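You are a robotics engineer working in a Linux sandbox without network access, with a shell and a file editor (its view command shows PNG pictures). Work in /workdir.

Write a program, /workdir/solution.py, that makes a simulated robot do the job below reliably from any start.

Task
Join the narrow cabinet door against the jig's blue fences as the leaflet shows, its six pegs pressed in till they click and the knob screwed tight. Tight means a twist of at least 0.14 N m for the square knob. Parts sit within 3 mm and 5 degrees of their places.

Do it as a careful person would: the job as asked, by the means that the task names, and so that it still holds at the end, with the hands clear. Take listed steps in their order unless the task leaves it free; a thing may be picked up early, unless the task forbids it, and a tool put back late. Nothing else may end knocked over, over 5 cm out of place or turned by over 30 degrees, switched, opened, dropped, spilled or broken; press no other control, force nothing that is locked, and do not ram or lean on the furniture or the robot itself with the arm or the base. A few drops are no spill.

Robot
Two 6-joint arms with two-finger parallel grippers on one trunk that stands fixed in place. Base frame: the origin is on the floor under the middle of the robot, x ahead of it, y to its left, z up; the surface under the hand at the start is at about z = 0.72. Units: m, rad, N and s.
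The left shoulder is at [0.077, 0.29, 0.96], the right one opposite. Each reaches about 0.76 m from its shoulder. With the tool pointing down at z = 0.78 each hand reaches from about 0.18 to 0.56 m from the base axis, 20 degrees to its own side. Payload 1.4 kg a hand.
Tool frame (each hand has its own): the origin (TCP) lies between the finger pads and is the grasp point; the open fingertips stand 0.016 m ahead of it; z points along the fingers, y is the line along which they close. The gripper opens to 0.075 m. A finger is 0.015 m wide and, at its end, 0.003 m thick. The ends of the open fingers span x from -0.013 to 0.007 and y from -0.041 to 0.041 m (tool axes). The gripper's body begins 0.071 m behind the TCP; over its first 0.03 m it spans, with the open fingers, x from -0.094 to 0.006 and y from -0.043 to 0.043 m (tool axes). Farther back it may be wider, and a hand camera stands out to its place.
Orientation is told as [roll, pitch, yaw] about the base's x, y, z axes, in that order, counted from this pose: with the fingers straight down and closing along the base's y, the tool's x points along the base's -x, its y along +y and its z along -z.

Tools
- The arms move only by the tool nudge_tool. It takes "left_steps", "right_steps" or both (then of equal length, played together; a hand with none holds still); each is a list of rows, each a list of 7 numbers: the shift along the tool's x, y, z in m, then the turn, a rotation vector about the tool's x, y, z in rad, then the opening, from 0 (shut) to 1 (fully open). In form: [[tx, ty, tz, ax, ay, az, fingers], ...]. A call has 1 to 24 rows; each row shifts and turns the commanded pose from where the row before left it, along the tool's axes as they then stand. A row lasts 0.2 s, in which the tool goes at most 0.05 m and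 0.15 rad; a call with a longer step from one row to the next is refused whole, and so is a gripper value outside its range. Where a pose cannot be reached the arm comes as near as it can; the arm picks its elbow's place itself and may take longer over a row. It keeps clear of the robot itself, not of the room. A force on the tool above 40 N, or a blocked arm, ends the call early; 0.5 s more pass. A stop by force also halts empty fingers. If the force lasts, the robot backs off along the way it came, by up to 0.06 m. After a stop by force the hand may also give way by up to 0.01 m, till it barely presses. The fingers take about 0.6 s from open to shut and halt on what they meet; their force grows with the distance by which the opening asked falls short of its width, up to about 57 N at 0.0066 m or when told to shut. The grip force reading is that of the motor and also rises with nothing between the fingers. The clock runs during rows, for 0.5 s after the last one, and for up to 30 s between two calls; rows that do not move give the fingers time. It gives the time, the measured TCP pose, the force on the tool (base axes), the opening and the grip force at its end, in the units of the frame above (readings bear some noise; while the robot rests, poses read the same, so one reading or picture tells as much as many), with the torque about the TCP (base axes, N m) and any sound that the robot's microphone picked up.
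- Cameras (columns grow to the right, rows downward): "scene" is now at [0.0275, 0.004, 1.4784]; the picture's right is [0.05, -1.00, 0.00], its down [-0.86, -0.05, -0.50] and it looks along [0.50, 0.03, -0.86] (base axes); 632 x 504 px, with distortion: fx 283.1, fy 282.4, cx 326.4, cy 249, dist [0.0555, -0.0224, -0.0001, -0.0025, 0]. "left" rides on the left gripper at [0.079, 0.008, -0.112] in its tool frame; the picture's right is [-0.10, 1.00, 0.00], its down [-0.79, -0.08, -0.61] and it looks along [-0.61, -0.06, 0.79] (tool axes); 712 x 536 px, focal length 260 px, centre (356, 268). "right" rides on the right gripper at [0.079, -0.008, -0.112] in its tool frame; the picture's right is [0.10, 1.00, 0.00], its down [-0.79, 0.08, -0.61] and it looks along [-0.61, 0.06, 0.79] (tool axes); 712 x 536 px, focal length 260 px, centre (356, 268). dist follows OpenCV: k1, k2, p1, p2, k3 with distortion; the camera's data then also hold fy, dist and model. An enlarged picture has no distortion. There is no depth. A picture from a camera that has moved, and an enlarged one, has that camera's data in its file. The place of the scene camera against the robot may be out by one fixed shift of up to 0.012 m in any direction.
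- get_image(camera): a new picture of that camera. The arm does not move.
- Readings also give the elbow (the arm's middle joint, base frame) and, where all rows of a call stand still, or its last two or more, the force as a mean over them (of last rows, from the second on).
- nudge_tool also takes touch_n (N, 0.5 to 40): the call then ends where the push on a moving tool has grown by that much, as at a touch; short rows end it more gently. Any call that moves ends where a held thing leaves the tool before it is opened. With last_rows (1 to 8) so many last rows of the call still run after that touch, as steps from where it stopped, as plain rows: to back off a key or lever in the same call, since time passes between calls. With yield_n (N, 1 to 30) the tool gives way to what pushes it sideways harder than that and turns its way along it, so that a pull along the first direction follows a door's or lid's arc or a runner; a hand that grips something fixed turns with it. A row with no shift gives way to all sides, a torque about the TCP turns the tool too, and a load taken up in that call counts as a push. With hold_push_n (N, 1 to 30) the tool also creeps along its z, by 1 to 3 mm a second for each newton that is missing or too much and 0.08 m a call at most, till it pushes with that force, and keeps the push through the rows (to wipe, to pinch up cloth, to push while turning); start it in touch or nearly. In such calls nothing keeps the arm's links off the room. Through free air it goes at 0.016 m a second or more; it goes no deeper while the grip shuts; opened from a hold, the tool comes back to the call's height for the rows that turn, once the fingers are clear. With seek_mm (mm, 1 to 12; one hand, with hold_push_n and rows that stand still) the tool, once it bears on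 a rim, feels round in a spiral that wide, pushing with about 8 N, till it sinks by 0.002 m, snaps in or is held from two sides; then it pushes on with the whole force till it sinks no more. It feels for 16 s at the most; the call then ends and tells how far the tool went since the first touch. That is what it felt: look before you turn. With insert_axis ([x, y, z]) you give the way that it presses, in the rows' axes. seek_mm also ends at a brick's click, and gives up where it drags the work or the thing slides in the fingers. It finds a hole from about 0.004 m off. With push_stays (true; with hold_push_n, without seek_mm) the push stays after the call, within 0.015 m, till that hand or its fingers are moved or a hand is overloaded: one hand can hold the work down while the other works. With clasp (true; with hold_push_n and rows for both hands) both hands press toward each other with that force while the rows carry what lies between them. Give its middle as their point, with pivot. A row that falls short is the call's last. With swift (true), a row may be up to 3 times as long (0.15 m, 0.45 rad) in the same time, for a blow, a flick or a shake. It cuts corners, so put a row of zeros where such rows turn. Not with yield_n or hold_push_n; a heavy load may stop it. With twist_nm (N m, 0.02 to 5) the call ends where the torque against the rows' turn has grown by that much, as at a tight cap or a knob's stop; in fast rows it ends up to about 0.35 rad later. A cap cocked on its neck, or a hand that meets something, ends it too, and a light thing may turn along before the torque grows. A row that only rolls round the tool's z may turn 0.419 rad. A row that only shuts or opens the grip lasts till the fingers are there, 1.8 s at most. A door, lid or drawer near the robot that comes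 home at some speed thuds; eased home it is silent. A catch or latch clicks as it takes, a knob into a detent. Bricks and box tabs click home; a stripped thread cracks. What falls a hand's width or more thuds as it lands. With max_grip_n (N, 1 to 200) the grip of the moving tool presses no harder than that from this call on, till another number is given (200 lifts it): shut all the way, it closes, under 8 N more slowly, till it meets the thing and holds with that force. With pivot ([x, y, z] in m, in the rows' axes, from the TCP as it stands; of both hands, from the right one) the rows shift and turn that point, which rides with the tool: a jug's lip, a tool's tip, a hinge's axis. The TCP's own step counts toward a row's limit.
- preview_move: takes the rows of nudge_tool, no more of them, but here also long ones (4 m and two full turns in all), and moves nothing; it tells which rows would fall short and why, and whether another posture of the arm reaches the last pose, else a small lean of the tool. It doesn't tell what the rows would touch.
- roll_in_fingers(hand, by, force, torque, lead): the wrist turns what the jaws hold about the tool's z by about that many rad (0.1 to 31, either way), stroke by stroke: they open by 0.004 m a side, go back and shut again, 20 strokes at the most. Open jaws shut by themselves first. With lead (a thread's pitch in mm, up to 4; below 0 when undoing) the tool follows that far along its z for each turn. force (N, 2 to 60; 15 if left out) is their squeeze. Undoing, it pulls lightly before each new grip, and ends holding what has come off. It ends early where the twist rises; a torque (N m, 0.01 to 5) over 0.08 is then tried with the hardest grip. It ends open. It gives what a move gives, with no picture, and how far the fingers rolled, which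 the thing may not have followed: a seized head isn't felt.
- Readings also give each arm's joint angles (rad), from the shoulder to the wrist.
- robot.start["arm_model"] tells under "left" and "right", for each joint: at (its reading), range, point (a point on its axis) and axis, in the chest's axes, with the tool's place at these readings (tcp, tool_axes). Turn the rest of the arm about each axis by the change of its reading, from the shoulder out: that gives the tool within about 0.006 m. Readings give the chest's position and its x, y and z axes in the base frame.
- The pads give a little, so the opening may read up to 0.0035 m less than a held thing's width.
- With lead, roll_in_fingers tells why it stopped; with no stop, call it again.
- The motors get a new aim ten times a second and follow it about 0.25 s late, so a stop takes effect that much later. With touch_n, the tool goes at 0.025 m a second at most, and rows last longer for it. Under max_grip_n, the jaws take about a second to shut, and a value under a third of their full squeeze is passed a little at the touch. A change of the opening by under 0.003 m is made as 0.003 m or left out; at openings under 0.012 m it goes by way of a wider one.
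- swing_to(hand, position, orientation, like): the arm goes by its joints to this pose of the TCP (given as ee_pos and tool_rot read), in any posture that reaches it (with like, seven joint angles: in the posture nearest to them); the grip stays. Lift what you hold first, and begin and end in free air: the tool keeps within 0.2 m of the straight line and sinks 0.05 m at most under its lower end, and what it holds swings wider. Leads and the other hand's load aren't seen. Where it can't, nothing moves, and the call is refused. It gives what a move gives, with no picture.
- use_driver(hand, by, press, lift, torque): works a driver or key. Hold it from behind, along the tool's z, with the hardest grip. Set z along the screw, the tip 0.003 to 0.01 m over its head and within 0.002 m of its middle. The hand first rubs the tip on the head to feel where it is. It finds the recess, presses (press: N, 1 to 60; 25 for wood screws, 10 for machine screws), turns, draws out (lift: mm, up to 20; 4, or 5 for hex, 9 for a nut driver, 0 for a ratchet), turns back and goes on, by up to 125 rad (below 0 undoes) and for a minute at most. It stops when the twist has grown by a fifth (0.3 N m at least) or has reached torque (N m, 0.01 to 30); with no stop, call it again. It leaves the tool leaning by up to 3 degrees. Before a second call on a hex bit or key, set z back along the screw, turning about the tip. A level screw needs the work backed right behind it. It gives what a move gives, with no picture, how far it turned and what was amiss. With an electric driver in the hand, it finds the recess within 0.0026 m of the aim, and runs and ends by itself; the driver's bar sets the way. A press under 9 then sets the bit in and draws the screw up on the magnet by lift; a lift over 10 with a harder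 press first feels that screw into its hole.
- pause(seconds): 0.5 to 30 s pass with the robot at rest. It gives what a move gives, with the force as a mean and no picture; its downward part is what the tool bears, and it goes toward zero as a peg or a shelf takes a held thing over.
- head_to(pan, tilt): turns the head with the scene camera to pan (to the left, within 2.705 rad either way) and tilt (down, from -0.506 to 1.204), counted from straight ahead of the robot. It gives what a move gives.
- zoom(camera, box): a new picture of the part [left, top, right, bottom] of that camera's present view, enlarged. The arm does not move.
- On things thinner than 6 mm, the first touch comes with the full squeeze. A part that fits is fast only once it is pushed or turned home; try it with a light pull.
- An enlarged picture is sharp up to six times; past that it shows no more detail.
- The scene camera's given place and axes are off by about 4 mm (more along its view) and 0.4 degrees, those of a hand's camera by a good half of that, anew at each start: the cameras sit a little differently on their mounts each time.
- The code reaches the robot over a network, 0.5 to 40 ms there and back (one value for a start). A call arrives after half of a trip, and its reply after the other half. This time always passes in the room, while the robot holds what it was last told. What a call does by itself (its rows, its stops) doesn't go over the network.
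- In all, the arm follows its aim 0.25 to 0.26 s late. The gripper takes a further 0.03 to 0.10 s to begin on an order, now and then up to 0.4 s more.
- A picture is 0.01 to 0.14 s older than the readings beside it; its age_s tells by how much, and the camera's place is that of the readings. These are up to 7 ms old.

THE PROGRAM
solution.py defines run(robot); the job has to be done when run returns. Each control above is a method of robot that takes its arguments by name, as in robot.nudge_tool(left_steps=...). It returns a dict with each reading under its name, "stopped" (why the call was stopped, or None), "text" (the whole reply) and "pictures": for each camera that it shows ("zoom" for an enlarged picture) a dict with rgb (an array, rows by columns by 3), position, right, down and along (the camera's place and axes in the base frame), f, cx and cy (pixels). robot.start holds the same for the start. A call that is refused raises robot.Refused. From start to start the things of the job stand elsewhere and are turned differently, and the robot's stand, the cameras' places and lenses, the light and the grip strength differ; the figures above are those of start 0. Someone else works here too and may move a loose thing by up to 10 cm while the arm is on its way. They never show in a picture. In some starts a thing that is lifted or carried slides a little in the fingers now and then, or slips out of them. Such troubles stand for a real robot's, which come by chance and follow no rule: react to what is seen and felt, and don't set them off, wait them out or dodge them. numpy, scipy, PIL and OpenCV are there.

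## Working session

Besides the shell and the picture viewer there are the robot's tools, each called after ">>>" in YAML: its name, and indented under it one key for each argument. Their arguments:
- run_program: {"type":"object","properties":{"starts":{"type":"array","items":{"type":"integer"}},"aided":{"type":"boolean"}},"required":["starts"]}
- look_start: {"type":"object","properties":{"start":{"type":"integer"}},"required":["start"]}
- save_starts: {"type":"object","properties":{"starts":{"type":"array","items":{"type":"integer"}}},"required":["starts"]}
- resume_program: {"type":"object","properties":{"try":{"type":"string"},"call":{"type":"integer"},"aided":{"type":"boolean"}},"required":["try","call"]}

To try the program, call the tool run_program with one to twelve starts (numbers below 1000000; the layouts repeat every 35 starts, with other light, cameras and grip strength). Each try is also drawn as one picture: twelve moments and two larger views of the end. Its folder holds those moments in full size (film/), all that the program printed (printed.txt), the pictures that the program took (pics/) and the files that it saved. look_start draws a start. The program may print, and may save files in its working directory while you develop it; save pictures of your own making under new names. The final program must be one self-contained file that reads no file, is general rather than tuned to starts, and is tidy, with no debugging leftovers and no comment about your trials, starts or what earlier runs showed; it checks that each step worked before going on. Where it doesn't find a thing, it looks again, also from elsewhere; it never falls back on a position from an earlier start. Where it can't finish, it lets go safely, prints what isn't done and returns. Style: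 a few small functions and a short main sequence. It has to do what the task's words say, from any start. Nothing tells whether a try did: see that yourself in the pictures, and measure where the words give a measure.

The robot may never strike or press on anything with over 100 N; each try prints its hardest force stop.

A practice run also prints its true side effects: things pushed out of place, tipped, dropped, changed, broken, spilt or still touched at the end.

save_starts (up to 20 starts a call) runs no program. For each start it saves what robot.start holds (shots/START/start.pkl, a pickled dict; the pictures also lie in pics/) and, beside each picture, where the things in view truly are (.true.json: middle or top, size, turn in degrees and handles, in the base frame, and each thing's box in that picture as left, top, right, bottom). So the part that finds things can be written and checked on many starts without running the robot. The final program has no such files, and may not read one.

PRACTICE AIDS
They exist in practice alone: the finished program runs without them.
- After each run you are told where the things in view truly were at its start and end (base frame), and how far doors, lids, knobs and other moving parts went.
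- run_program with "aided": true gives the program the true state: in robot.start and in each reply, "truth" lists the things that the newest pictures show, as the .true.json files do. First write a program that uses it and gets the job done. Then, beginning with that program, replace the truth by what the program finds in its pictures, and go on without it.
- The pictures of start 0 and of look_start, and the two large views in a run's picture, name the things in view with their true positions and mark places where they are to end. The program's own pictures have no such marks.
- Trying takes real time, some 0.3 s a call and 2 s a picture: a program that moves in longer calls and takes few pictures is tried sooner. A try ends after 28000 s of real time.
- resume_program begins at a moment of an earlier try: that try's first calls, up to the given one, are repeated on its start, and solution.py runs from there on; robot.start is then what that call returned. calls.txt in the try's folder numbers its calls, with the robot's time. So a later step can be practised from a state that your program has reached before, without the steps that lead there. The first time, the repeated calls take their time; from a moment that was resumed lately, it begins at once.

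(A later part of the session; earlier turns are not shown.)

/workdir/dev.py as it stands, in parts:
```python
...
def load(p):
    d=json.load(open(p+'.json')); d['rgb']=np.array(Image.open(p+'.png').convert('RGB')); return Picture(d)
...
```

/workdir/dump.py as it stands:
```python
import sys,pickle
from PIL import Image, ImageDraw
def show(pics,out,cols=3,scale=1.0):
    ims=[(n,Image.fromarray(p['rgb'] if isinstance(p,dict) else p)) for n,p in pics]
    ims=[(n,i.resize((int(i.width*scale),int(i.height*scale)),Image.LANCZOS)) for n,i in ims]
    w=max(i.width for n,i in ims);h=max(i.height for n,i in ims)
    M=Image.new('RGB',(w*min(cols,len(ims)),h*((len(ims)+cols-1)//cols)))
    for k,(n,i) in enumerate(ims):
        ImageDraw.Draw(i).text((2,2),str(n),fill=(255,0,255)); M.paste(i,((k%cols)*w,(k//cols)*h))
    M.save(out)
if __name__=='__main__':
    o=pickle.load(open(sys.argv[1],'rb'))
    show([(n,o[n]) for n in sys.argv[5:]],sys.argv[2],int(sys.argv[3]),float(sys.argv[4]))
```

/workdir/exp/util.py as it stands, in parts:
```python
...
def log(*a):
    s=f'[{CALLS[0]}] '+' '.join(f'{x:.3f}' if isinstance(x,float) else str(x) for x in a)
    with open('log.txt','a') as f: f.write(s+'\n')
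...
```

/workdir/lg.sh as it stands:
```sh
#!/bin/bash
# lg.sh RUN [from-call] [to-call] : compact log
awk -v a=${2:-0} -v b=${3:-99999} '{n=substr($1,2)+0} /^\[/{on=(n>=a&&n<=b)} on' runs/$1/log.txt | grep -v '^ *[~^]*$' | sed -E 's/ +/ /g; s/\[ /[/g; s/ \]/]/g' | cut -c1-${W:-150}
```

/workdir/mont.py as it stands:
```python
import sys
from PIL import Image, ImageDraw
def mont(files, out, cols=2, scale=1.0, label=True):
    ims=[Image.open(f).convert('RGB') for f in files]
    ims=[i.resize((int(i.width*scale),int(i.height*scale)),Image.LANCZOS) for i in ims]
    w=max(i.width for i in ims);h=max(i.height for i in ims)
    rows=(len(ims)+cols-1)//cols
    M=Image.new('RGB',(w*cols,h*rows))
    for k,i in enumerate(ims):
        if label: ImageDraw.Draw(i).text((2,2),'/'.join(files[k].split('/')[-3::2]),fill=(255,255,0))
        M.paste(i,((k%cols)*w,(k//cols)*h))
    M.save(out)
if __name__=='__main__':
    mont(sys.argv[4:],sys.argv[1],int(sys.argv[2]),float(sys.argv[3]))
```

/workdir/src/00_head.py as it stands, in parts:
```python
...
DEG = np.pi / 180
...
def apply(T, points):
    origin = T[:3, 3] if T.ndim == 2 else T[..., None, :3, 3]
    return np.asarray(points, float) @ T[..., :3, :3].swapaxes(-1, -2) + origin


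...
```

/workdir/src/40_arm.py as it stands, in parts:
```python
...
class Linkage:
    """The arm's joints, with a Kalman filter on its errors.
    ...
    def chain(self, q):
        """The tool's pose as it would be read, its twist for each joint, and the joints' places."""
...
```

```bash
cd /workdir; cat > sm.sh <<'EOF'
#!/bin/bash
# sm.sh NNN [starts] : events per start
r=$1; shift
for d in $(if [ $# -gt 0 ]; then for s in $@; do echo runs/${r}_start$s; done; else ls -dv runs/${r}_*; fi); do
 echo "== $(basename $d) $(grep -h missing $d/log.txt | head -1 | grep -o "missing \[[^]]*\]" | grep -v '\[\]')"
 grep -h "DONE\|TROUBLE\|left the tool\|thud\|FINAL\|crack\|passed its limit" $d/log.txt | sed -E "s/^\[([0-9]+)\] DONE ([0-9]+).*/<\2>/; s/.*left the tool.*/SLIP/; s/.*heard: thud.*/thud/; s/^\[([0-9]+)\] TROUBLE ([a-z_]+) < ([a-z_]+).* [A-Za-z]+\((.*)\)/\1:\2<\3 \4/; s/.*passed its limit at ([0-9]+) N.*/FORCE\1/" | tr '\n' ' ' | sed -E 's/(<[0-9]+> )+(<[0-9]+>)/\2/g' | cut -c1-${W:-700}; echo
done
EOF
chmod +x sm.sh; ./sm.sh 041
```

```text
== 041_start1 
<2> 263:find_again<pick 'the rail is not where it was' <8> 803:fit_in<set_peg 'the peg does not go into its place' 953:fit_in<set_peg 'the peg does not go into its place' 1063:fit_in<set_peg 'the peg does not go into its place' 1242:creep<set_peg 'the hand was stopped on its way down' 1268:inspect<slide_home 'the stile is not where it should be'     attempt(b,*step); log('DONE',k,step[0].__name__,round(time.time()-t0)) 

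== 041_start2 
<5> 427:find_again<come_beside 'the stile is not where it was' 440:lower<close_on 'the hand met something on its way down' 453:lower<close_on 'the hand met something on its way down' 466:lower<close_on 'the hand met something on its way down' 476:find_again<pick 'the stile is not where it was'     attempt(b,*step); log('DONE',k,step[0].__name__,round(time.time()-t0)) 

== 041_start3 
<0> 91:find_again<pick 'the rail is not where it was' <1> SLIP 166:travel<put_down 'the hand was stopped on its way'     attempt(b,*step); log('DONE',k,step[0].__name__,round(time.time()-t0)) 

== 041_start4 
<5> 414:find_again<pick 'the stile is not where it was' <6> 562:fit_in<set_peg 'the peg does not go into its place' <7> 922:fit_in<set_peg 'the peg does not go into its place' <8> 1316:fit_in<set_peg 'the peg does not go into its place' 1475:fit_in<set_peg 'the peg does not go into its place' 1646:fit_in<set_peg 'the peg does not go into its place' 1778:fit_in<set_peg 'the peg does not go into its place' 1934:fit_in<set_peg 'the peg does not go into its place'     attempt(b,*step); log('DONE',k,step[0].__name__,round(time.time()-t0)) 

== 041_start5 
<8> 913:fit_in<set_peg 'the peg does not go into its place' <9> SLIP 1166:travel<bring_over 'the hand was stopped on its way' 1304:peg_height<set_peg 'the peg is not in its hole' <14> [2030] FINAL [[-1.2, -2.1, -0.1], [-0.5, -1.5, -0.6], [-1.0, -1.3, -0.5], [-1.9, -1.2, -0.6], [-1.8, -0.8, -0.4], [-2.0, -0.8, -0.6], [-1.1, -0.2, -0.1]] 

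== 041_start6 
<6> 546:fit_in<set_peg 'the peg does not go into its place' 644:lower<bring_over 'the hand met something on its way down' <9> 1159:peg_height<take_again 'the peg is not in its hole' 1204:peg_height<take_again 'the peg is not in its hole' 1216:peg_height<take_again 'the peg is not in its hole' 1228:peg_height<take_again 'the peg is not in its hole' 1240:peg_height<take_again 'the peg is not in its hole'     attempt(b,*step); log('DONE',k,step[0].__name__,round(time.time()-t0)) 

== 041_start8 
<8> 712:fit_in<set_peg 'the peg does not go into its place' 843:fit_in<set_peg 'the peg does not go into its place' 957:fit_in<set_peg 'the peg does not go into its place' 1085:fit_in<set_peg 'the peg does not go into its place' 1202:fit_in<set_peg 'the peg does not go into its place'     attempt(b,*step); log('DONE',k,step[0].__name__,round(time.time()-t0)) 

== 041_start9 
<7> 666:fit_in<set_peg 'the peg does not go into its place' SLIP     attempt(b,*step); log('DONE',k,step[0].__name__,round(time.time()-t0)) 

== 041_start10 
<4> 343:draw_out<fetch "the knob rail can't be taken" 349:draw_out<fetch "the knob rail can't be taken" 355:draw_out<fetch "the knob rail can't be taken" 361:draw_out<fetch "the knob rail can't be taken" 367:draw_out<fetch "the knob rail can't be taken"     attempt(b,*step); log('DONE',k,step[0].__name__,round(time.time()-t0)) 

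== 041_start13 
57:find_again<come_beside 'the stile is not where it was' <6> 514:find_peg_again<pick 'the peg is not where it was' 525:find_peg_again<pick 'the peg is not where it was' <7> 761:fit_in<set_peg 'the peg does not go into its place' 948:fit_in<set_peg 'the peg does not go into its place' 1124:fit_in<set_peg 'the peg does not go into its place' 1306:fit_in<set_peg 'the peg does not go into its place' 1491:fit_in<set_peg 'the peg does not go into its place'     attempt(b,*step); log('DONE',k,step[0].__name__,round(time.time()-t0)) 
```

```bash
cd /workdir; sed -i 's/grep -h "DONE/grep -v "^ " $d\/log.txt | grep "DONE/; s/passed its limit" $d\/log.txt/passed its limit"/' sm.sh; ls -l --time-style=full-iso runs/040_start20/log.txt runs/041_start{3,5}/log.txt | cut -c30-; for s in 1 4 5 6 8 9 13; do echo "== $s"; ./lg.sh 041_start$s | grep "grasp.*peg\|depth\|clicked" | sed -E 's/miss.*//; s/depth peg //; s/^\[[0-9]+\] //' | head -12 | cut -c1-60 | tr '\n' ';'; echo; done
```

```text
85 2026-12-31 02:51:07.095577913 +0000 runs/040_start20/log.txt
56 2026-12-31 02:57:49.599592624 +0000 runs/041_start3/log.txt
90 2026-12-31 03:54:11.695969008 +0000 runs/041_start5/log.txt
== 1
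grasp right peg [0.62 -0.16 0.74] tilt 30 ;[-0.84 -0.57 3.74] [1.3 1. 0.9];clicked True [2.9 2.3 15.9];grasp right peg [0.64 -0.2 0.74] tilt 30 ;[-0.34 -0.38 3.71] [0.4 -0.1 0.5];clicked True [1.1 2. 9.3];grasp left peg [0.49 -0.1 0.73] tilt 45 ;[-1.09 1.98 -11.06] [-0.9 -0.5 8.9];[-1.14 0.86 -11.13] [-2.9 1.3 8.2];[-2.43 2.38 -9.64] [2. 0.5 8.6];[-0.6 1.08 -9.52] [-2.5 0.7 6.2];[-2.07 3.12 -15.8] [-2.5 -0.4 9.6];
== 4
grasp right peg [0.45 -0.16 0.73] tilt 45 ;[-2.27 -0.02 -16.02] [0.8 2.7 9.7];[-2.85 0.38 -19.29] [1.8 3.5 10.7];[-2.9 0.91 -16.85] [1.6 1.8 9.6];[-5.14 -1.13 -16.32] [1.5 2.7 10.];[-2.12 0.44 -17.04] [-2.2 -1.7 8.3];[-2.56 1.5 -17.04] [1.1 2.8 9.1];grasp right peg [0.45 -0.17 0.73] tilt 45 ;[0.47 -0.36 3.84] [0.6 -1.4 1.9];clicked False [-1.7 3.4 32.5];grasp right peg [0.54 -0.04 0.76] tilt 29 ;clicked True [-0.7 0. 8.1];
== 5
grasp right peg [0.44 -0.24 0.74] tilt 20 ;[-2.23 -1.28 1.77] [1.3 0.4 8.8];[-1.31 -0.35 1.94] [-2.4 -1.4 9.];[-0.68 -0.29 1.39] [0.1 -0.7 6.2];[-2.36 -1.27 1.08] [0.4 -0.7 6.8];[-1.35 -0.7 1.6] [-0.4 -0.3 7.8];[-1.97 -0.92 3.3] [-1.7 -1.2 1.3];clicked True [1.8 1.8 7.5];grasp right peg [0.44 -0.28 0.74] tilt 20 ;[-0.42 -0.24 1.39] [-1. 0.1 7.9];[-0.62 -0.45 3.58] [-0.1 -0.4 2.7];clicked True [2. 1.6 17.9];
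== 6
grasp right peg [0.49 -0.19 0.73] tilt 45 ;[-4.94 -1.31 -12.05] [2.7 1.5 9.7];[-3.18 1.49 -11.2] [2. 2.5 11.1];[-2.88 -0.38 -13.43] [-0.8 -1.2 9.3];[-1.54 1.89 -10.03] [0.5 0. 9.6];[-1.09 0.64 -9.66] [1.6 4.1 7.];[-2.26 1.4 -11.79] [-0.2 2.8 8.8];grasp right peg [0.48 -0.19 0.73] tilt 45 ;[-1.58 -0.15 -3.7] [2.9 1.8 7.5];[-1.22 0.45 -3.71] [1.7 2.1 8.7];grasp right peg [0.48 -0.19 0.73] tilt 45 ;grasp left peg [0.32 0.15 0.73] tilt -28 ;
== 8
grasp right peg [0.49 -0.13 0.74] tilt 30 ;[0.4 0.46 3.55] [3.8 0.6 0.2];clicked True [1.8 1.8 21.3];grasp right peg [0.5 -0.17 0.74] tilt 20 ;[-0.08 0.25 3.68] [-2. -1. 1.2];clicked True [0.9 -0.5 11.4];grasp right peg [0.63 -0.33 0.73] tilt 45 ;[-3.93 -2.28 -17.11] [-0.9 0.2 9.8];[-1.95 -0.22 -16.94] [-3.4 0. 11.1];[-2.78 -0.5 -15.77] [-1.8 -0.6 8.4];[-2.89 -0.4 -16.54] [-1.7 -2.2 10.2];[-4.04 -1.38 -15.12] [-0.9 -2.2 9.];
== 9
grasp right peg [0.5 -0.33 0.74] tilt 20 ;[-1.33 -0.25 4.07] [-3.3 -1.6 6.5];clicked True [2.6 0.4 18.3];grasp right peg [0.38 -0.23 0.73] tilt 40 ;[-0.93 -1.74 -4.88] [-3. -0.2 6.8];[-2.15 -1.76 -5.76] [-2.8 -0.7 6.7];[-1.43 -2.51 -6.] [-2.7 -1.1 9.5];[-1.17 -0.88 -7.24] [-1.6 -0.5 7.3];[0.79 -2.98 -4.69] [-2.3 0. 8.5];[-0.26 -2.47 -12.58] [-1.6 -1.6 11.4];
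== 13
grasp right peg [0.68 -0.32 0.74] tilt 40 ;[-1.86 -0.97 2.85] [-3.6 -1.4 6.4];clicked True [2.6 1.3 18.];grasp right peg [0.39 -0.22 0.73] tilt 30 ;[-0.38 -0.68 -5.16] [-2.4 0.2 6.2];[0.23 -1.16 -4.76] [-1.1 -0.2 6.5];[-0.38 -1.39 -4.52] [-3. -1.7 8.];[-0.4 -0.67 -5.14] [1.1 -2.2 8.1];[-0.69 -2.14 -6.56] [-0.3 -2.4 9.7];[-0.32 1.94 -3.42] [-3. 0.3 6.4];grasp right peg [0.39 -0.22 0.73] tilt 30 ;[-1.29 -0.67 -3.73] [-0.5 -1.5 6.1];
```

```bash
cd /workdir; ./lg.sh 041_start8 575 640 | cut -c1-125
```

```text
[575] press [-0.1 0.3 -0.3] flex [0. 0. 0.] [-2. -1. 1.2] 
[575] depth peg [-0.08 0.25 3.68] [-2. -1. 1.2]
[576] press [-0.4 -0.3 -26.2] flex [0.2 0.1 0.2] [-1.1 -1.9 2.] 
[577] press [-0.4 -0.3 -26.] flex [0.2 0.1 0.2] [-1.7 -1. 2.] 
[578] press [-0.2 0. -25.5] flex [0.4 0.2 0.3] [-1.4 -0.6 2.7] 
[579] press [-0.9 -0.4 -24.8] flex [0.9 0.6 0.7] [-0.3 -1.1 5.2] 
[580] press [-0.8 -0.3 -22.9] flex [0.8 0.5 0.7] [0.2 -0.4 4.8] 
[581] press [-0.8 -0.5 -22.2] flex [1.3 0.8 1.] [-0.8 -0.4 6.8] 
[582] press [-1.1 -0.6 -21.9] flex [1.5 1. 1.2] [0.1 -0.7 8.] 
[583] press [-1.4 -0.8 -21.4] flex [1.8 1.1 1.4] [-2.1 -1.7 9.1] 
[584] press [-1. -0.5 -19.9] flex [1.6 1. 1.3] [-1.7 -1. 8.4] 
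[585] press [-1.1 -1.1 -19.2] flex [2.1 1.4 1.7] [-1.3 -0.5 10.7] 
[586] press [-1.2 -1.1 -18.8] flex [2.3 1.5 1.9] [2. 0.3 11.7] 
[587] press [-1. -0.9 -18.1] flex [2.3 1.5 1.9] [0.7 -0.6 11.7] 
[588] > heard: snap
[588] clicked True [0.9 -0.5 11.4]
[593] o96 look right 0.73 arm [0.2 -0.6 -0.2 -0. -0.1 -0.1] peg 0.78 [0.2 -0.2 0.]
[593] proud -0.533
[593] DONE 8 set_peg 884
[596] o97 inspect stile 0.88 0.87 [-0.1 0. 0.]
[596] offset stile -0.717 -0.958 -0.139
[598] o98 look right 0.78 arm [0.5 0.4 0.3 -0.1 0.1 -0.1] stile 0.83 [0.2 0.8 -0.1]
[599] press [1.4 1. -5.7] flex [0. 0. 0.] [0.2 -0.3 0.7] 
[600] press [1.6 1.5 -1.8] flex [0. 0. 0.] [-1.3 -1.2 1.1] 
[601] press [0.7 0.8 -1.7] flex [0. 0. 0.] [-1.6 -0.5 -0.1] 
[602] press [-0.1 0.3 -1.1] flex [0. 0. 0.] [-1.4 -1.1 0.1] 
[603] press [0.4 0.6 0.2] flex [0. 0. 0.] [-1.4 -0.1 0.2] 
[603] beside right 22 [-0.39 -5.59 -0.22]
[604] o99 look right 0.87 arm [-0.5 0.3 0.1 -0. -0.1 0.1] stile 0.92 [0.5 1.1 -0.2]
[604] nudge stile right 2.458 4.953
[610] o100 inspect stile 0.87 0.87 [-0.1 0. 0.]
[610] offset stile -0.579 -0.432 -0.056
[610] plan peg right 7.282 3.078
[612] o101 look right 0.71 arm [0. 2.1 1.3 0.1 -0.1 0.]
[612] o102 peg 0.84 [0.1 -1.6 -0. -0. -0. -1.3]
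[614] press [-0.6 -0.4 -7.2] flex [0. 0. 0.] [-1. -0.1 0.] 
[615] press [-0.5 -0.3 -5.4] flex [0. 0. 0.] [-2.1 0.7 1.] 
[616] press [-1.5 -0. -4.8] flex [0. 0. 0.] [-0.7 0.3 0.2] 
[617] press [-0.3 -0.2 -0.4] flex [0. 0. 0.] [-0.9 0.1 0.7] 
[619] o103 look right 0.72 arm [-0.8 -0.4 0.2 -0.1 -0. -0.] peg 0.73 [0.3 0.2 3.3]
[619] press [0.6 -0.2 -8.6] flex [0. 0. 0.] [-0.9 0.1 0.7] 
[620] press [0.4 0. -7.8] flex [0.2 -0. 0.1] [-0.3 -1.1 1.3] 
[621] press [-0. 0.5 -6.2] flex [0.2 -0. 0.1] [-2.4 0.5 1.3] 
[622] press [-0.8 0.4 -6.1] flex [0.2 -0. 0.2] [-1.9 -0.1 1.4] 
[623] press [-0.1 0.3 -4.5] flex [0. 0. 0.] [-0.5 -0.3 0.4] 
[624] press [-0.1 -0.2 -2.6] flex [0.3 -0. 0.3] [-1.7 0.1 1.6] 
[625] press [0.4 0.1 -0.9] flex [0. 0. 0.] [-2.1 0.7 1.] 
[626] press [0.4 0.1 -0.9] flex [0. 0. 0.] [-2. 0.2 0.2] 
[627] press [0.8 -0.1 0.5] flex [0. 0. 0.] [-1.7 -0.5 0.9] 
[628] press [0.4 -0.1 0.3] flex [0. 0. 0.] [-1.7 0.9 0.8] 
[628] grasp right peg [0.63 -0.33 0.73] tilt 45 miss [-0.4 0.1 -0.3 -0.1 0.7 -3.4] [-1.7 0.9 0.8]
[631] o104 hold peg 0.81 w12.8 [-0.9 0.1 -0.2 0.3 -0.3 0.4]
[634] o105 look right 0.82 arm [-0.2 -2. -0.7 0.4 0.3 0.1] stile 0.92 [-0.1 -0.6 -0.]
[635] o106 hold peg 0.90 w12.8 [-0.3 0. 1. 1.1 -3.7 1.4]
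[636] press [-0.6 -2.6 -8.1] flex [0. 0. 0.] [-1.6 -3.4 1.] 
[637] press [-0.6 -2.7 -8.4] flex [0. 0. 0.] [0.2 0.5 -0.2] 
[638] press [-0. -1.2 -7.1] flex [0. 0. 0.] [0.1 0.1 -0.4] 
[639] press [0.6 0. -5.5] flex [0. 0. 0.] [0.9 2.1 0.3] 
[640] press [0.7 0.5 -4.4] flex [0. 0. 0.] [-1.1 -3. 0.2] 
```

```bash
cd /workdir; ./lg.sh 041_start8 641 662 | cut -c1-110 | awk 'NR<4||NR%2'; cd runs/041_start8; python ../../mont.py /tmp/m.png 2 0.6 o106*.jpg o105*.jpg o107*.jpg  film/$(ls film | sed -n 8p)
```

```text
[641] press [-2. -2.2 -5.9] flex [0.4 0. 1.] [-3.1 -3.3 2.7] 
[642] press [-3.5 -0.8 -8.4] flex [1.1 0.1 2.8] [-0.9 1.3 5.7] 
[643] press [-4. -1.3 -10.1] flex [2.1 0.2 5.3] [-0.9 0.2 9.8] 
[645] press [-3.9 -2.3 -21.1] flex [2.1 0.2 5.3] [-0.9 0.2 9.8] 
[648] o108 look right 0.82 arm [-1. -0.1 -1.6 0.1 0.2 0.1] stile 0.90 [0.2 -0. 0.]
[650] press [0.9 -1.7 -7.] flex [0. 0. 0.] [-2. -1.8 0.7] 
[652] press [-0.1 -0.3 -6.7] flex [0.8 0.1 2.2] [-3.6 -4.8 4.6] 
[655] o110 look right 0.83 arm [-0.1 0.5 1.5 0.1 0. 0.1] stile 0.84 [-0.2 0.1 0.]
[655] depth peg [-1.95 -0.22 -16.94] [-3.4 0. 11.1]
[659] o112 hold peg 0.93 w12.8 [-0.1 -0. 0.1 0. -0. 0.1]
[661] press [0.1 -0.2 -7.6] flex [0.1 0. 0.2] [-2.5 -2.8 1.3] 
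```

View /tmp/m.png

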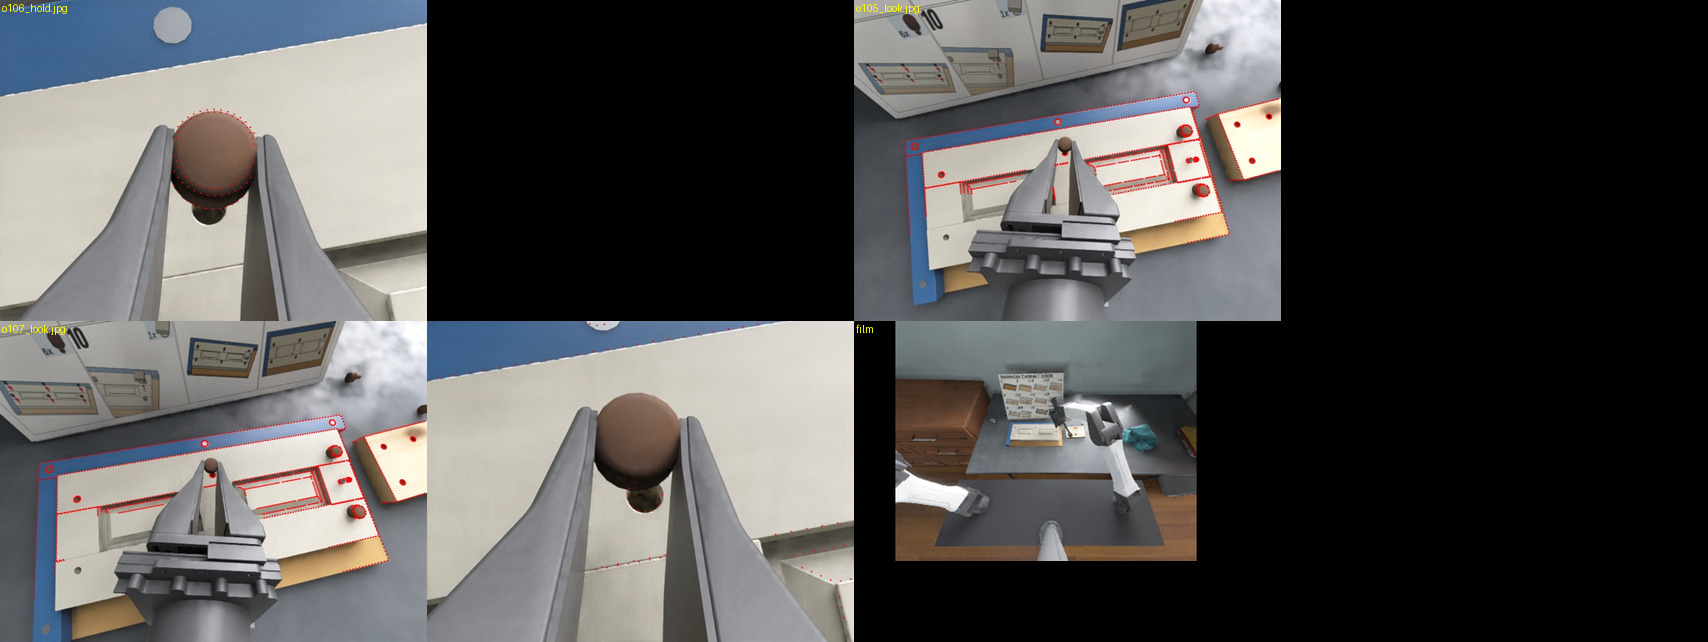

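```bash
cd /workdir; cat > t_ins.py <<'EOF'
exec(open('dev.py').read())
import re
for n in (1,4,5,6,8,9,13):
    R=pickle.load(open(f'runs/041_start{n}/rec.pkl','rb')); start=pickle.load(open(f'shots/{n}/start.pkl','rb'))
    seen=[]
    for l in open(f'runs/041_start{n}/log.txt'):
        m=re.match(r'\[(\d+)\] depth peg \[(.*?)\]',l)
        if not m: continue
        c=int(m[1]); r=[x for x in R if x['call']<=c][-1]; T=r['pose']; L=Linkage(start,r['side']); d=float(m[2].split()[2])
        key=(round(np.arcsin(-T[2,0])/DEG/8),d>0,round(T[0,3]/0.05))
        if key in seen: continue
        seen.append(key)
        slack=np.minimum(r['q']-L.limits[0],L.limits[1]-r['q'])
        piv=L.chain(r['q'])[2]
        print(n,c,r['side'][0],'d%.0f'%d,'tilt %.0f'%(np.arcsin(-T[2,0])/DEG),'zdir %.0f'%(np.arctan2(T[1,2],T[0,2])/DEG),T[:3,3].round(3),'minslack J%d %.2f'%(slack.argmin(),slack.min()),'body',apply(T,(-.094,0,-.071)).round(3),'J6',piv[5].round(3))
print(L.limits)
EOF
python t_ins.py
```

```text
1 569 r d4 tilt 31 zdir 30 [ 0.54 -0.04  0.78] minslack J2 0.98 body [ 0.57 -0.02  0.89] J6 [ 0.51 -0.05  0.92]
1 663 r d4 tilt 29 zdir 30 [ 0.47 -0.04  0.78] minslack J3 1.29 body [ 0.51 -0.01  0.89] J6 [ 0.45 -0.05  0.92]
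1 739 l d-11 tilt -48 zdir -88 [0.55 0.12 0.78] minslack J5 0.42 body [0.55 0.24 0.76] J6 [0.55 0.25 0.84]
1 1006 l d-17 tilt -52 zdir -90 [0.54 0.12 0.79] minslack J5 0.40 body [0.54 0.24 0.76] J6 [0.55 0.26 0.84]
1 1138 r d-2 tilt 60 zdir 31 [0.54 0.1  0.77] minslack J1 1.01 body [0.52 0.1  0.89] J6 [0.46 0.06 0.88]
1 1226 r d4 tilt 65 zdir 30 [0.53 0.1  0.77] minslack J3 0.92 body [0.51 0.09 0.88] J6 [0.45 0.06 0.87]
4 512 r d-16 tilt -50 zdir -44 [ 0.53 -0.03  0.79] minslack J2 0.15 body [0.45 0.05 0.76] J6 [0.45 0.06 0.84]
4 630 r d4 tilt -46 zdir 91 [ 0.54 -0.05  0.77] minslack J5 0.20 body [ 0.54 -0.16  0.76] J6 [ 0.55 -0.17  0.83]
4 809 r d-3 tilt -51 zdir 106 [ 0.47 -0.04  0.78] minslack J5 0.56 body [ 0.5  -0.15  0.75] J6 [ 0.52 -0.17  0.82]
4 867 r d-5 tilt -53 zdir 105 [ 0.47 -0.04  0.78] minslack J5 0.56 body [ 0.5  -0.15  0.75] J6 [ 0.51 -0.17  0.82]
4 1068 r d1 tilt -49 zdir 107 [ 0.47 -0.04  0.77] minslack J5 0.55 body [ 0.5  -0.16  0.75] J6 [ 0.51 -0.17  0.83]
4 1919 l d-16 tilt -52 zdir -89 [0.54 0.12 0.79] minslack J5 0.41 body [0.54 0.23 0.76] J6 [0.54 0.25 0.84]
5 530 r d2 tilt 20 zdir 29 [ 0.48 -0.14  0.78] minslack J3 1.02 body [ 0.54 -0.11  0.88] J6 [ 0.49 -0.14  0.92]
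5 554 r d2 tilt 22 zdir 30 [ 0.48 -0.14  0.78] minslack J3 1.11 body [ 0.53 -0.11  0.88] J6 [ 0.48 -0.15  0.92]
5 654 r d3 tilt 34 zdir 31 [ 0.48 -0.14  0.78] minslack J2 1.13 body [ 0.52 -0.12  0.89] J6 [ 0.46 -0.16  0.91]
5 750 r d1 tilt 19 zdir 21 [ 0.41 -0.14  0.78] minslack J2 1.13 body [ 0.48 -0.13  0.88] J6 [ 0.43 -0.15  0.92]
5 847 r d-2 tilt -43 zdir 106 [ 0.49 -0.    0.77] minslack J5 0.39 body [ 0.52 -0.12  0.76] J6 [ 0.53 -0.12  0.84]
5 881 r d-20 tilt -53 zdir 105 [ 0.49 -0.01  0.79] minslack J5 0.45 body [ 0.52 -0.11  0.76] J6 [ 0.54 -0.14  0.84]
5 891 r d-18 tilt -51 zdir 105 [ 0.49 -0.01  0.79] minslack J5 0.45 body [ 0.52 -0.12  0.76] J6 [ 0.54 -0.13  0.84]
5 1011 r d5 tilt -41 zdir 107 [ 0.49 -0.    0.77] minslack J5 0.37 body [ 0.52 -0.12  0.76] J6 [ 0.53 -0.12  0.84]
5 1281 r d6 tilt 52 zdir 1 [0.4  0.   0.77] minslack J4 0.92 body [0.41 0.01 0.89] J6 [0.34 0.   0.89]
5 1510 r d3 tilt 60 zdir 30 [0.48 0.15 0.77] minslack J1 0.99 body [0.47 0.14 0.89] J6 [0.41 0.1  0.88]
5 1665 l d3 tilt -53 zdir -106 [0.42 0.16 0.77] minslack J3 0.62 body [0.45 0.27 0.74] J6 [0.45 0.29 0.82]
6 480 r d-12 tilt -48 zdir -44 [ 0.58 -0.07  0.78] minslack J5 0.29 body [0.5  0.01 0.76] J6 [0.5  0.01 0.84]
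6 750 l d2 tilt 61 zdir -30 [ 0.58 -0.08  0.77] minslack J1 0.90 body [ 0.56 -0.07  0.89] J6 [ 0.51 -0.03  0.87]
6 847 r d5 tilt -47 zdir -46 [ 0.51 -0.08  0.77] minslack J5 0.41 body [0.43 0.01 0.75] J6 [0.43 0.01 0.83]
6 949 l d3 tilt 60 zdir 0 [0.58 0.06 0.77] minslack J4 1.05 body [0.56 0.06 0.89] J6 [0.5  0.06 0.87]
6 1131 l d4 tilt -57 zdir 30 [0.51 0.06 0.77] minslack J5 0.09 body [0.41 0.   0.73] J6 [ 0.41 -0.01  0.81]
8 498 r d4 tilt 30 zdir 29 [ 0.54 -0.04  0.78] minslack J2 0.99 body [ 0.58 -0.02  0.89] J6 [ 0.51 -0.05  0.92]
8 575 r d4 tilt 20 zdir 30 [ 0.47 -0.04  0.78] minslack J3 1.05 body [ 0.52 -0.01  0.88] J6 [ 0.46 -0.04  0.92]
8 645 r d-17 tilt -50 zdir -14 [0.54 0.11 0.79] minslack J5 0.00 body [0.42 0.14 0.76] J6 [0.4  0.15 0.84]
9 517 r d4 tilt 19 zdir 15 [ 0.54 -0.18  0.78] minslack J3 0.93 body [ 0.6  -0.17  0.88] J6 [ 0.54 -0.19  0.92]
9 584 r d-5 tilt -53 zdir 92 [ 0.47 -0.19  0.78] minslack J4 0.60 body [ 0.47 -0.31  0.75] J6 [ 0.48 -0.33  0.82]
13 579 r d3 tilt 40 zdir 15 [ 0.58 -0.14  0.78] minslack J1 1.14 body [ 0.61 -0.13  0.89] J6 [ 0.54 -0.15  0.9 ]
13 673 r d-5 tilt -63 zdir 92 [ 0.52 -0.14  0.78] minslack J4 0.41 body [ 0.52 -0.25  0.73] J6 [ 0.53 -0.28  0.8 ]
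[[-2.55 -1.51  0.36 -1.51  0.06 -2.03]
 [ 2.99  2.03  3.02  1.51  3.08  2.03]]
```

```bash
cd /workdir; ./lg.sh 036_start20 592 603 | cut -c1-100; ./lg.sh 036_start20 700 721 | cut -c1-90 | awk 'NR%2'; for s in 1 4 5 6 8 9 13; do ./lg.sh 041_start$s | grep "grasp.*peg.*tilt -" | cut -c1-120; done; ls runs/036_start20/film
```

```text
[592] o19 look right 0.85 arm [-0.5 -0.7 -0.1 0. 0.2 -0.] peg 0.87 [-0.1 -0.2 -2.8]
[592] press [-0.2 0.3 -6.8] flex [0. 0. 0.] [-0.7 0.7 -0.5] 
[593] press [-0.2 0.3 -6.4] flex [0. 0. 0.] [0.1 -0.6 -0.8] 
[594] press [-0.6 -0.1 -6.3] flex [0. 0. 0.] [-1.4 0.2 -0.4] 
[595] press [-0.7 0. -5.9] flex [0. 0.2 0.2] [-0.5 0.3 1.7] 
[596] press [-0.1 0.2 -2.5] flex [0. 0. 0.] [-1.8 0.2 1.1] 
[597] press [-0. 0.2 -2.4] flex [0. 0.1 0.1] [0. -0.6 1.4] 
[598] press [0.9 -0.3 -0.6] flex [0.1 0.2 0.4] [-1.4 -1. 2.1] 
[599] press [1. -0.6 -0.6] flex [0.1 0.3 0.5] [-1.8 -1.6 2.4] 
[600] press [1.1 -1.2 -1.] flex [0.2 0.6 1.] [-1.7 -1.1 3.7] 
[601] press [0.9 -1.2 -1.] flex [0.2 0.7 1.2] [-1.8 -1.1 4.3] 
[602] press [0.4 -1.3 -1.3] flex [0.4 1.3 2.2] [-3. 0.7 7.1] 
[603] press [0.2 -2.2 -2.4] flex [0.6 2.3 3.8] [0. -0.9 11.5] 
[603] grasp right peg [0.45 -0.12 0.73] tilt -37 miss [-0.9 -0.1 -1.3 0.8 1.5 2.9] [0. -0.9 11.5]
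[700] press [-0.5 -0. -24.3] flex [1.2 0.2 2.7] [-0.3 -2.3 5.8] 
[702] press [-0.2 0.4 -22.8] flex [2. 0.3 4.5] [0.7 -1.3 8.9] 
[704] press [-0.3 0.2 -22.6] flex [2.9 0.5 6.5] [0.3 1. 12.5] 
[706] press [-0.2 0.5 -22.] flex [3.2 0.5 7.2] [-0.7 -1.2 13.7] 
[708] press [-0.6 0.1 -22.3] flex [4. 0.6 9.] [-0.3 -0.6 16.9] 
[710] press [-0.1 1.4 -20.7] flex [4.4 0.7 10.] [2. 1.9 18.6] 
[712] press [0.3 1.1 -20.] flex [5.2 0.9 11.6] [1.9 1.5 21.5] 
[714] press [0. 0.6 -19.8] flex [5.9 1. 13.1] [2.7 2.2 24.3] 
[716] press [1.1 1.1 -17.] flex [6.3 1.1 13.8] [3. 1.5 25.7] 
[718] press [1.2 1.7 -14.9] flex [7. 1.2 15.3] [0.3 -1.2 28.4] 
[720] press [0.9 1.8 -14.8] flex [7.7 1.4 16.6] [-1.7 -1.8 30.9] 
[721] clicked False [-1.5 -1.5 33.6]
[1114] grasp right peg [0.43 -0.26 0.73] tilt -28 miss [-0.3 -0.1 -0.2 -0.4 1.3 -2.3] [-1.9 -1.1 1.2]
[1194] grasp right peg [0.26 0.04 0.73] tilt -28 miss [0.3 0.2 0.3 -0.8 0.5 -1.4] [0.9 -0.7 0.2]
[1484] grasp right peg [0.29 -0.1 0.73] tilt -28 miss [0.2 -0.2 -0.8 0.2 2.8 -1.2] [-2.1 -1.5 10.6]
[719] grasp left peg [0.32 0.15 0.73] tilt -28 miss [-0.2 0.3 0.3 1.3 0.8 1.5] [-2. -0.7 8.7]
[919] grasp left peg [0.32 0.15 0.73] tilt -28 miss [-0.2 0.1 0.1 -0. 2. 0.8] [0.6 3.2 10.7]
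00_602s.png
01_602s.png
02_671s.png
03_707s.png
04_784s.png
05_826s.png
06_916s.png
07_965s.png
08_1069s.png
09_1128s.png
10_1228s.png
11_1228s.png
```

```bash
cd /workdir; ./lg.sh 041_start5 500 556 | cut -c1-105 | awk '!/press/ || NR%2'; cd runs/041_start5; python ../../mont.py /tmp/m.png 2 0.7 $(../../lg.sh 2>/dev/null; cd ../..; ./lg.sh 041_start5 500 531 | grep -o " o[0-9]* " | sed 's/ o//' | xargs printf "o%03d*.jpg\n" | tail -2)
```

```text
[500] o88 hold peg 0.89 w12.4 [-1.7 0.1 2.6 -0.3 2.6 0.]
[502] o89 look right 0.78 arm [1.2 -0.7 -0. -0. -0.1 -0.1] stile 0.84 [0.3 -0.6 0.1]
[503] o90 hold peg 0.91 w12.4 [0.1 0. 0. 0.3 -0.8 -0.1]
[505] press [-0.6 -0.7 -5.3] flex [0. 0. 0.] [-0.7 0.1 0.7] 
[507] press [-1.6 -1. -1.9] flex [0. 0. 0.] [-1.8 0.2 0.6] 
[509] press [-2.1 -0.4 -0.2] flex [0. 0. 0.] [-1.1 -0.5 0.6] 
[511] press [-2.2 -0.5 -0.2] flex [0. 0. 0.] [0.3 0. -0.4] 
[513] press [-2.2 -0.5 -0.5] flex [0. 0. 0.] [0.2 -0.2 -0.5] 
[515] press [1.1 0.5 1.3] flex [0. 0. 0.] [0.1 -0.8 -0.7] 
[518] o91 look right 0.83 arm [-0.1 0.3 0.1 0.1 -0. 0.] stile 0.88 [0.2 0.7 -0.1]
[519] press [-0.3 0.4 -8.8] flex [0. 0. 0.] [0.6 0.8 -0.3] 
[521] press [-0.3 0. -8.3] flex [0. 0. 0.] [-1.2 -0.9 0.3] 
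[523] press [1.1 0.3 -3.9] flex [0. 0. 0.] [-1.6 -0.4 1.1] 
[525] press [1.1 0.4 -2.9] flex [0. 0. 0.] [-1.7 -0.3 0.4] 
[527] press [1.1 0.2 -2.1] flex [0.3 0.1 0.2] [-1.4 -0.5 2.5] 
[529] press [-1.3 -0.9 -2.3] flex [1.1 0.4 0.8] [0.7 -0.2 5.7] 
[530] depth peg [-2.23 -1.28 1.77] [1.3 0.4 8.8]
[533] o92 look right 0.79 arm [0.2 -0.6 -0.2 0. 0. -0.] stile 0.82 [-0.1 -0.7 0.]
[534] o93 hold peg 0.87 w12.4 [0. -0. -0.1 0. 3. 0.]
[536] press [1. -0.5 -6.4] flex [0. 0. 0.] [1.4 0. 0.1] 
[538] press [-0.5 -0.7 -1.9] flex [0. 0. 0.] [-1.8 -0.1 0.3] 
[541] o94 look right 0.81 arm [-0.1 0.4 -0. 0.1 -0.1 0.] stile 0.89 [-0.1 0.8 -0.]
[542] press [-0.1 -0.1 -9.7] flex [0. 0. 0.] [-1. -0.3 1.1] 
[544] press [-2.1 -0.4 -7.6] flex [0. 0. 0.] [-0.6 0.8 0.3] 
[546] press [-0.6 0. -6.5] flex [0. 0. 0.] [0.7 0.6 -0.5] 
[548] press [0.8 0.6 -3.7] flex [0. 0. 0.] [-1.6 -0.2 0.3] 
[550] press [1.1 0.7 -1.9] flex [0.1 0. 0.] [-1.8 -0.7 1.2] 
[552] press [0.9 0.6 -1.7] flex [0.2 0.1 0.1] [-2.1 -0.9 1.8] 
[554] press [-1.3 -0.3 -2.1] flex [2.1 0.9 1.4] [-2.4 -1.4 9.] 
[554] depth peg [-1.31 -0.35 1.94] [-2.4 -1.4 9.]
```

```bash
cd /workdir; for s in 1 4 5 6 8 9 13; do ./lg.sh 041_start$s | grep -A3 "grasp.*peg" | grep "grasp\|hold" | awk '/grasp/{t=$0; sub(/.*tilt /,"",t); sub(/ .*/,"",t); n=0; next} n++==0{gsub(/[\[\]]/," "); printf "%s:%.1f ", t, -0.61*$(NF-5)+0.79*$(NF-3)}'; echo; done; cd runs/041_start5; python ../../mont.py /tmp/m.png 2 1 o088*.jpg o090*.jpg
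```

```text
30:4.0 30:2.2 45:-0.9 45:0.3 45:1.0 -28:0.1 
45:0.4 45:0.0 40:0.5 40:0.2 20:0.1 45:0.2 45:0.3 45:0.4 45:0.2 45:0.7 
20:3.1 20:2.1 45:-4.5 45:-2.8 20:0.1 45:-4.5 -28:0.1 10:1.6 -28:1.4 30:-0.2 40:-0.1 
45:0.2 45:-2.9 45:0.1 -28:0.6 40:-0.0 20:-0.0 -28:0.0 40:-0.4 40:1.2 40:1.9 
30:2.6 20:2.1 45:0.4 45:0.2 45:0.3 45:0.2 45:0.4 
20:0.6 40:-0.1 
40:1.3 30:-0.4 30:-0.3 30:0.0 30:-0.8 30:-0.3 
```

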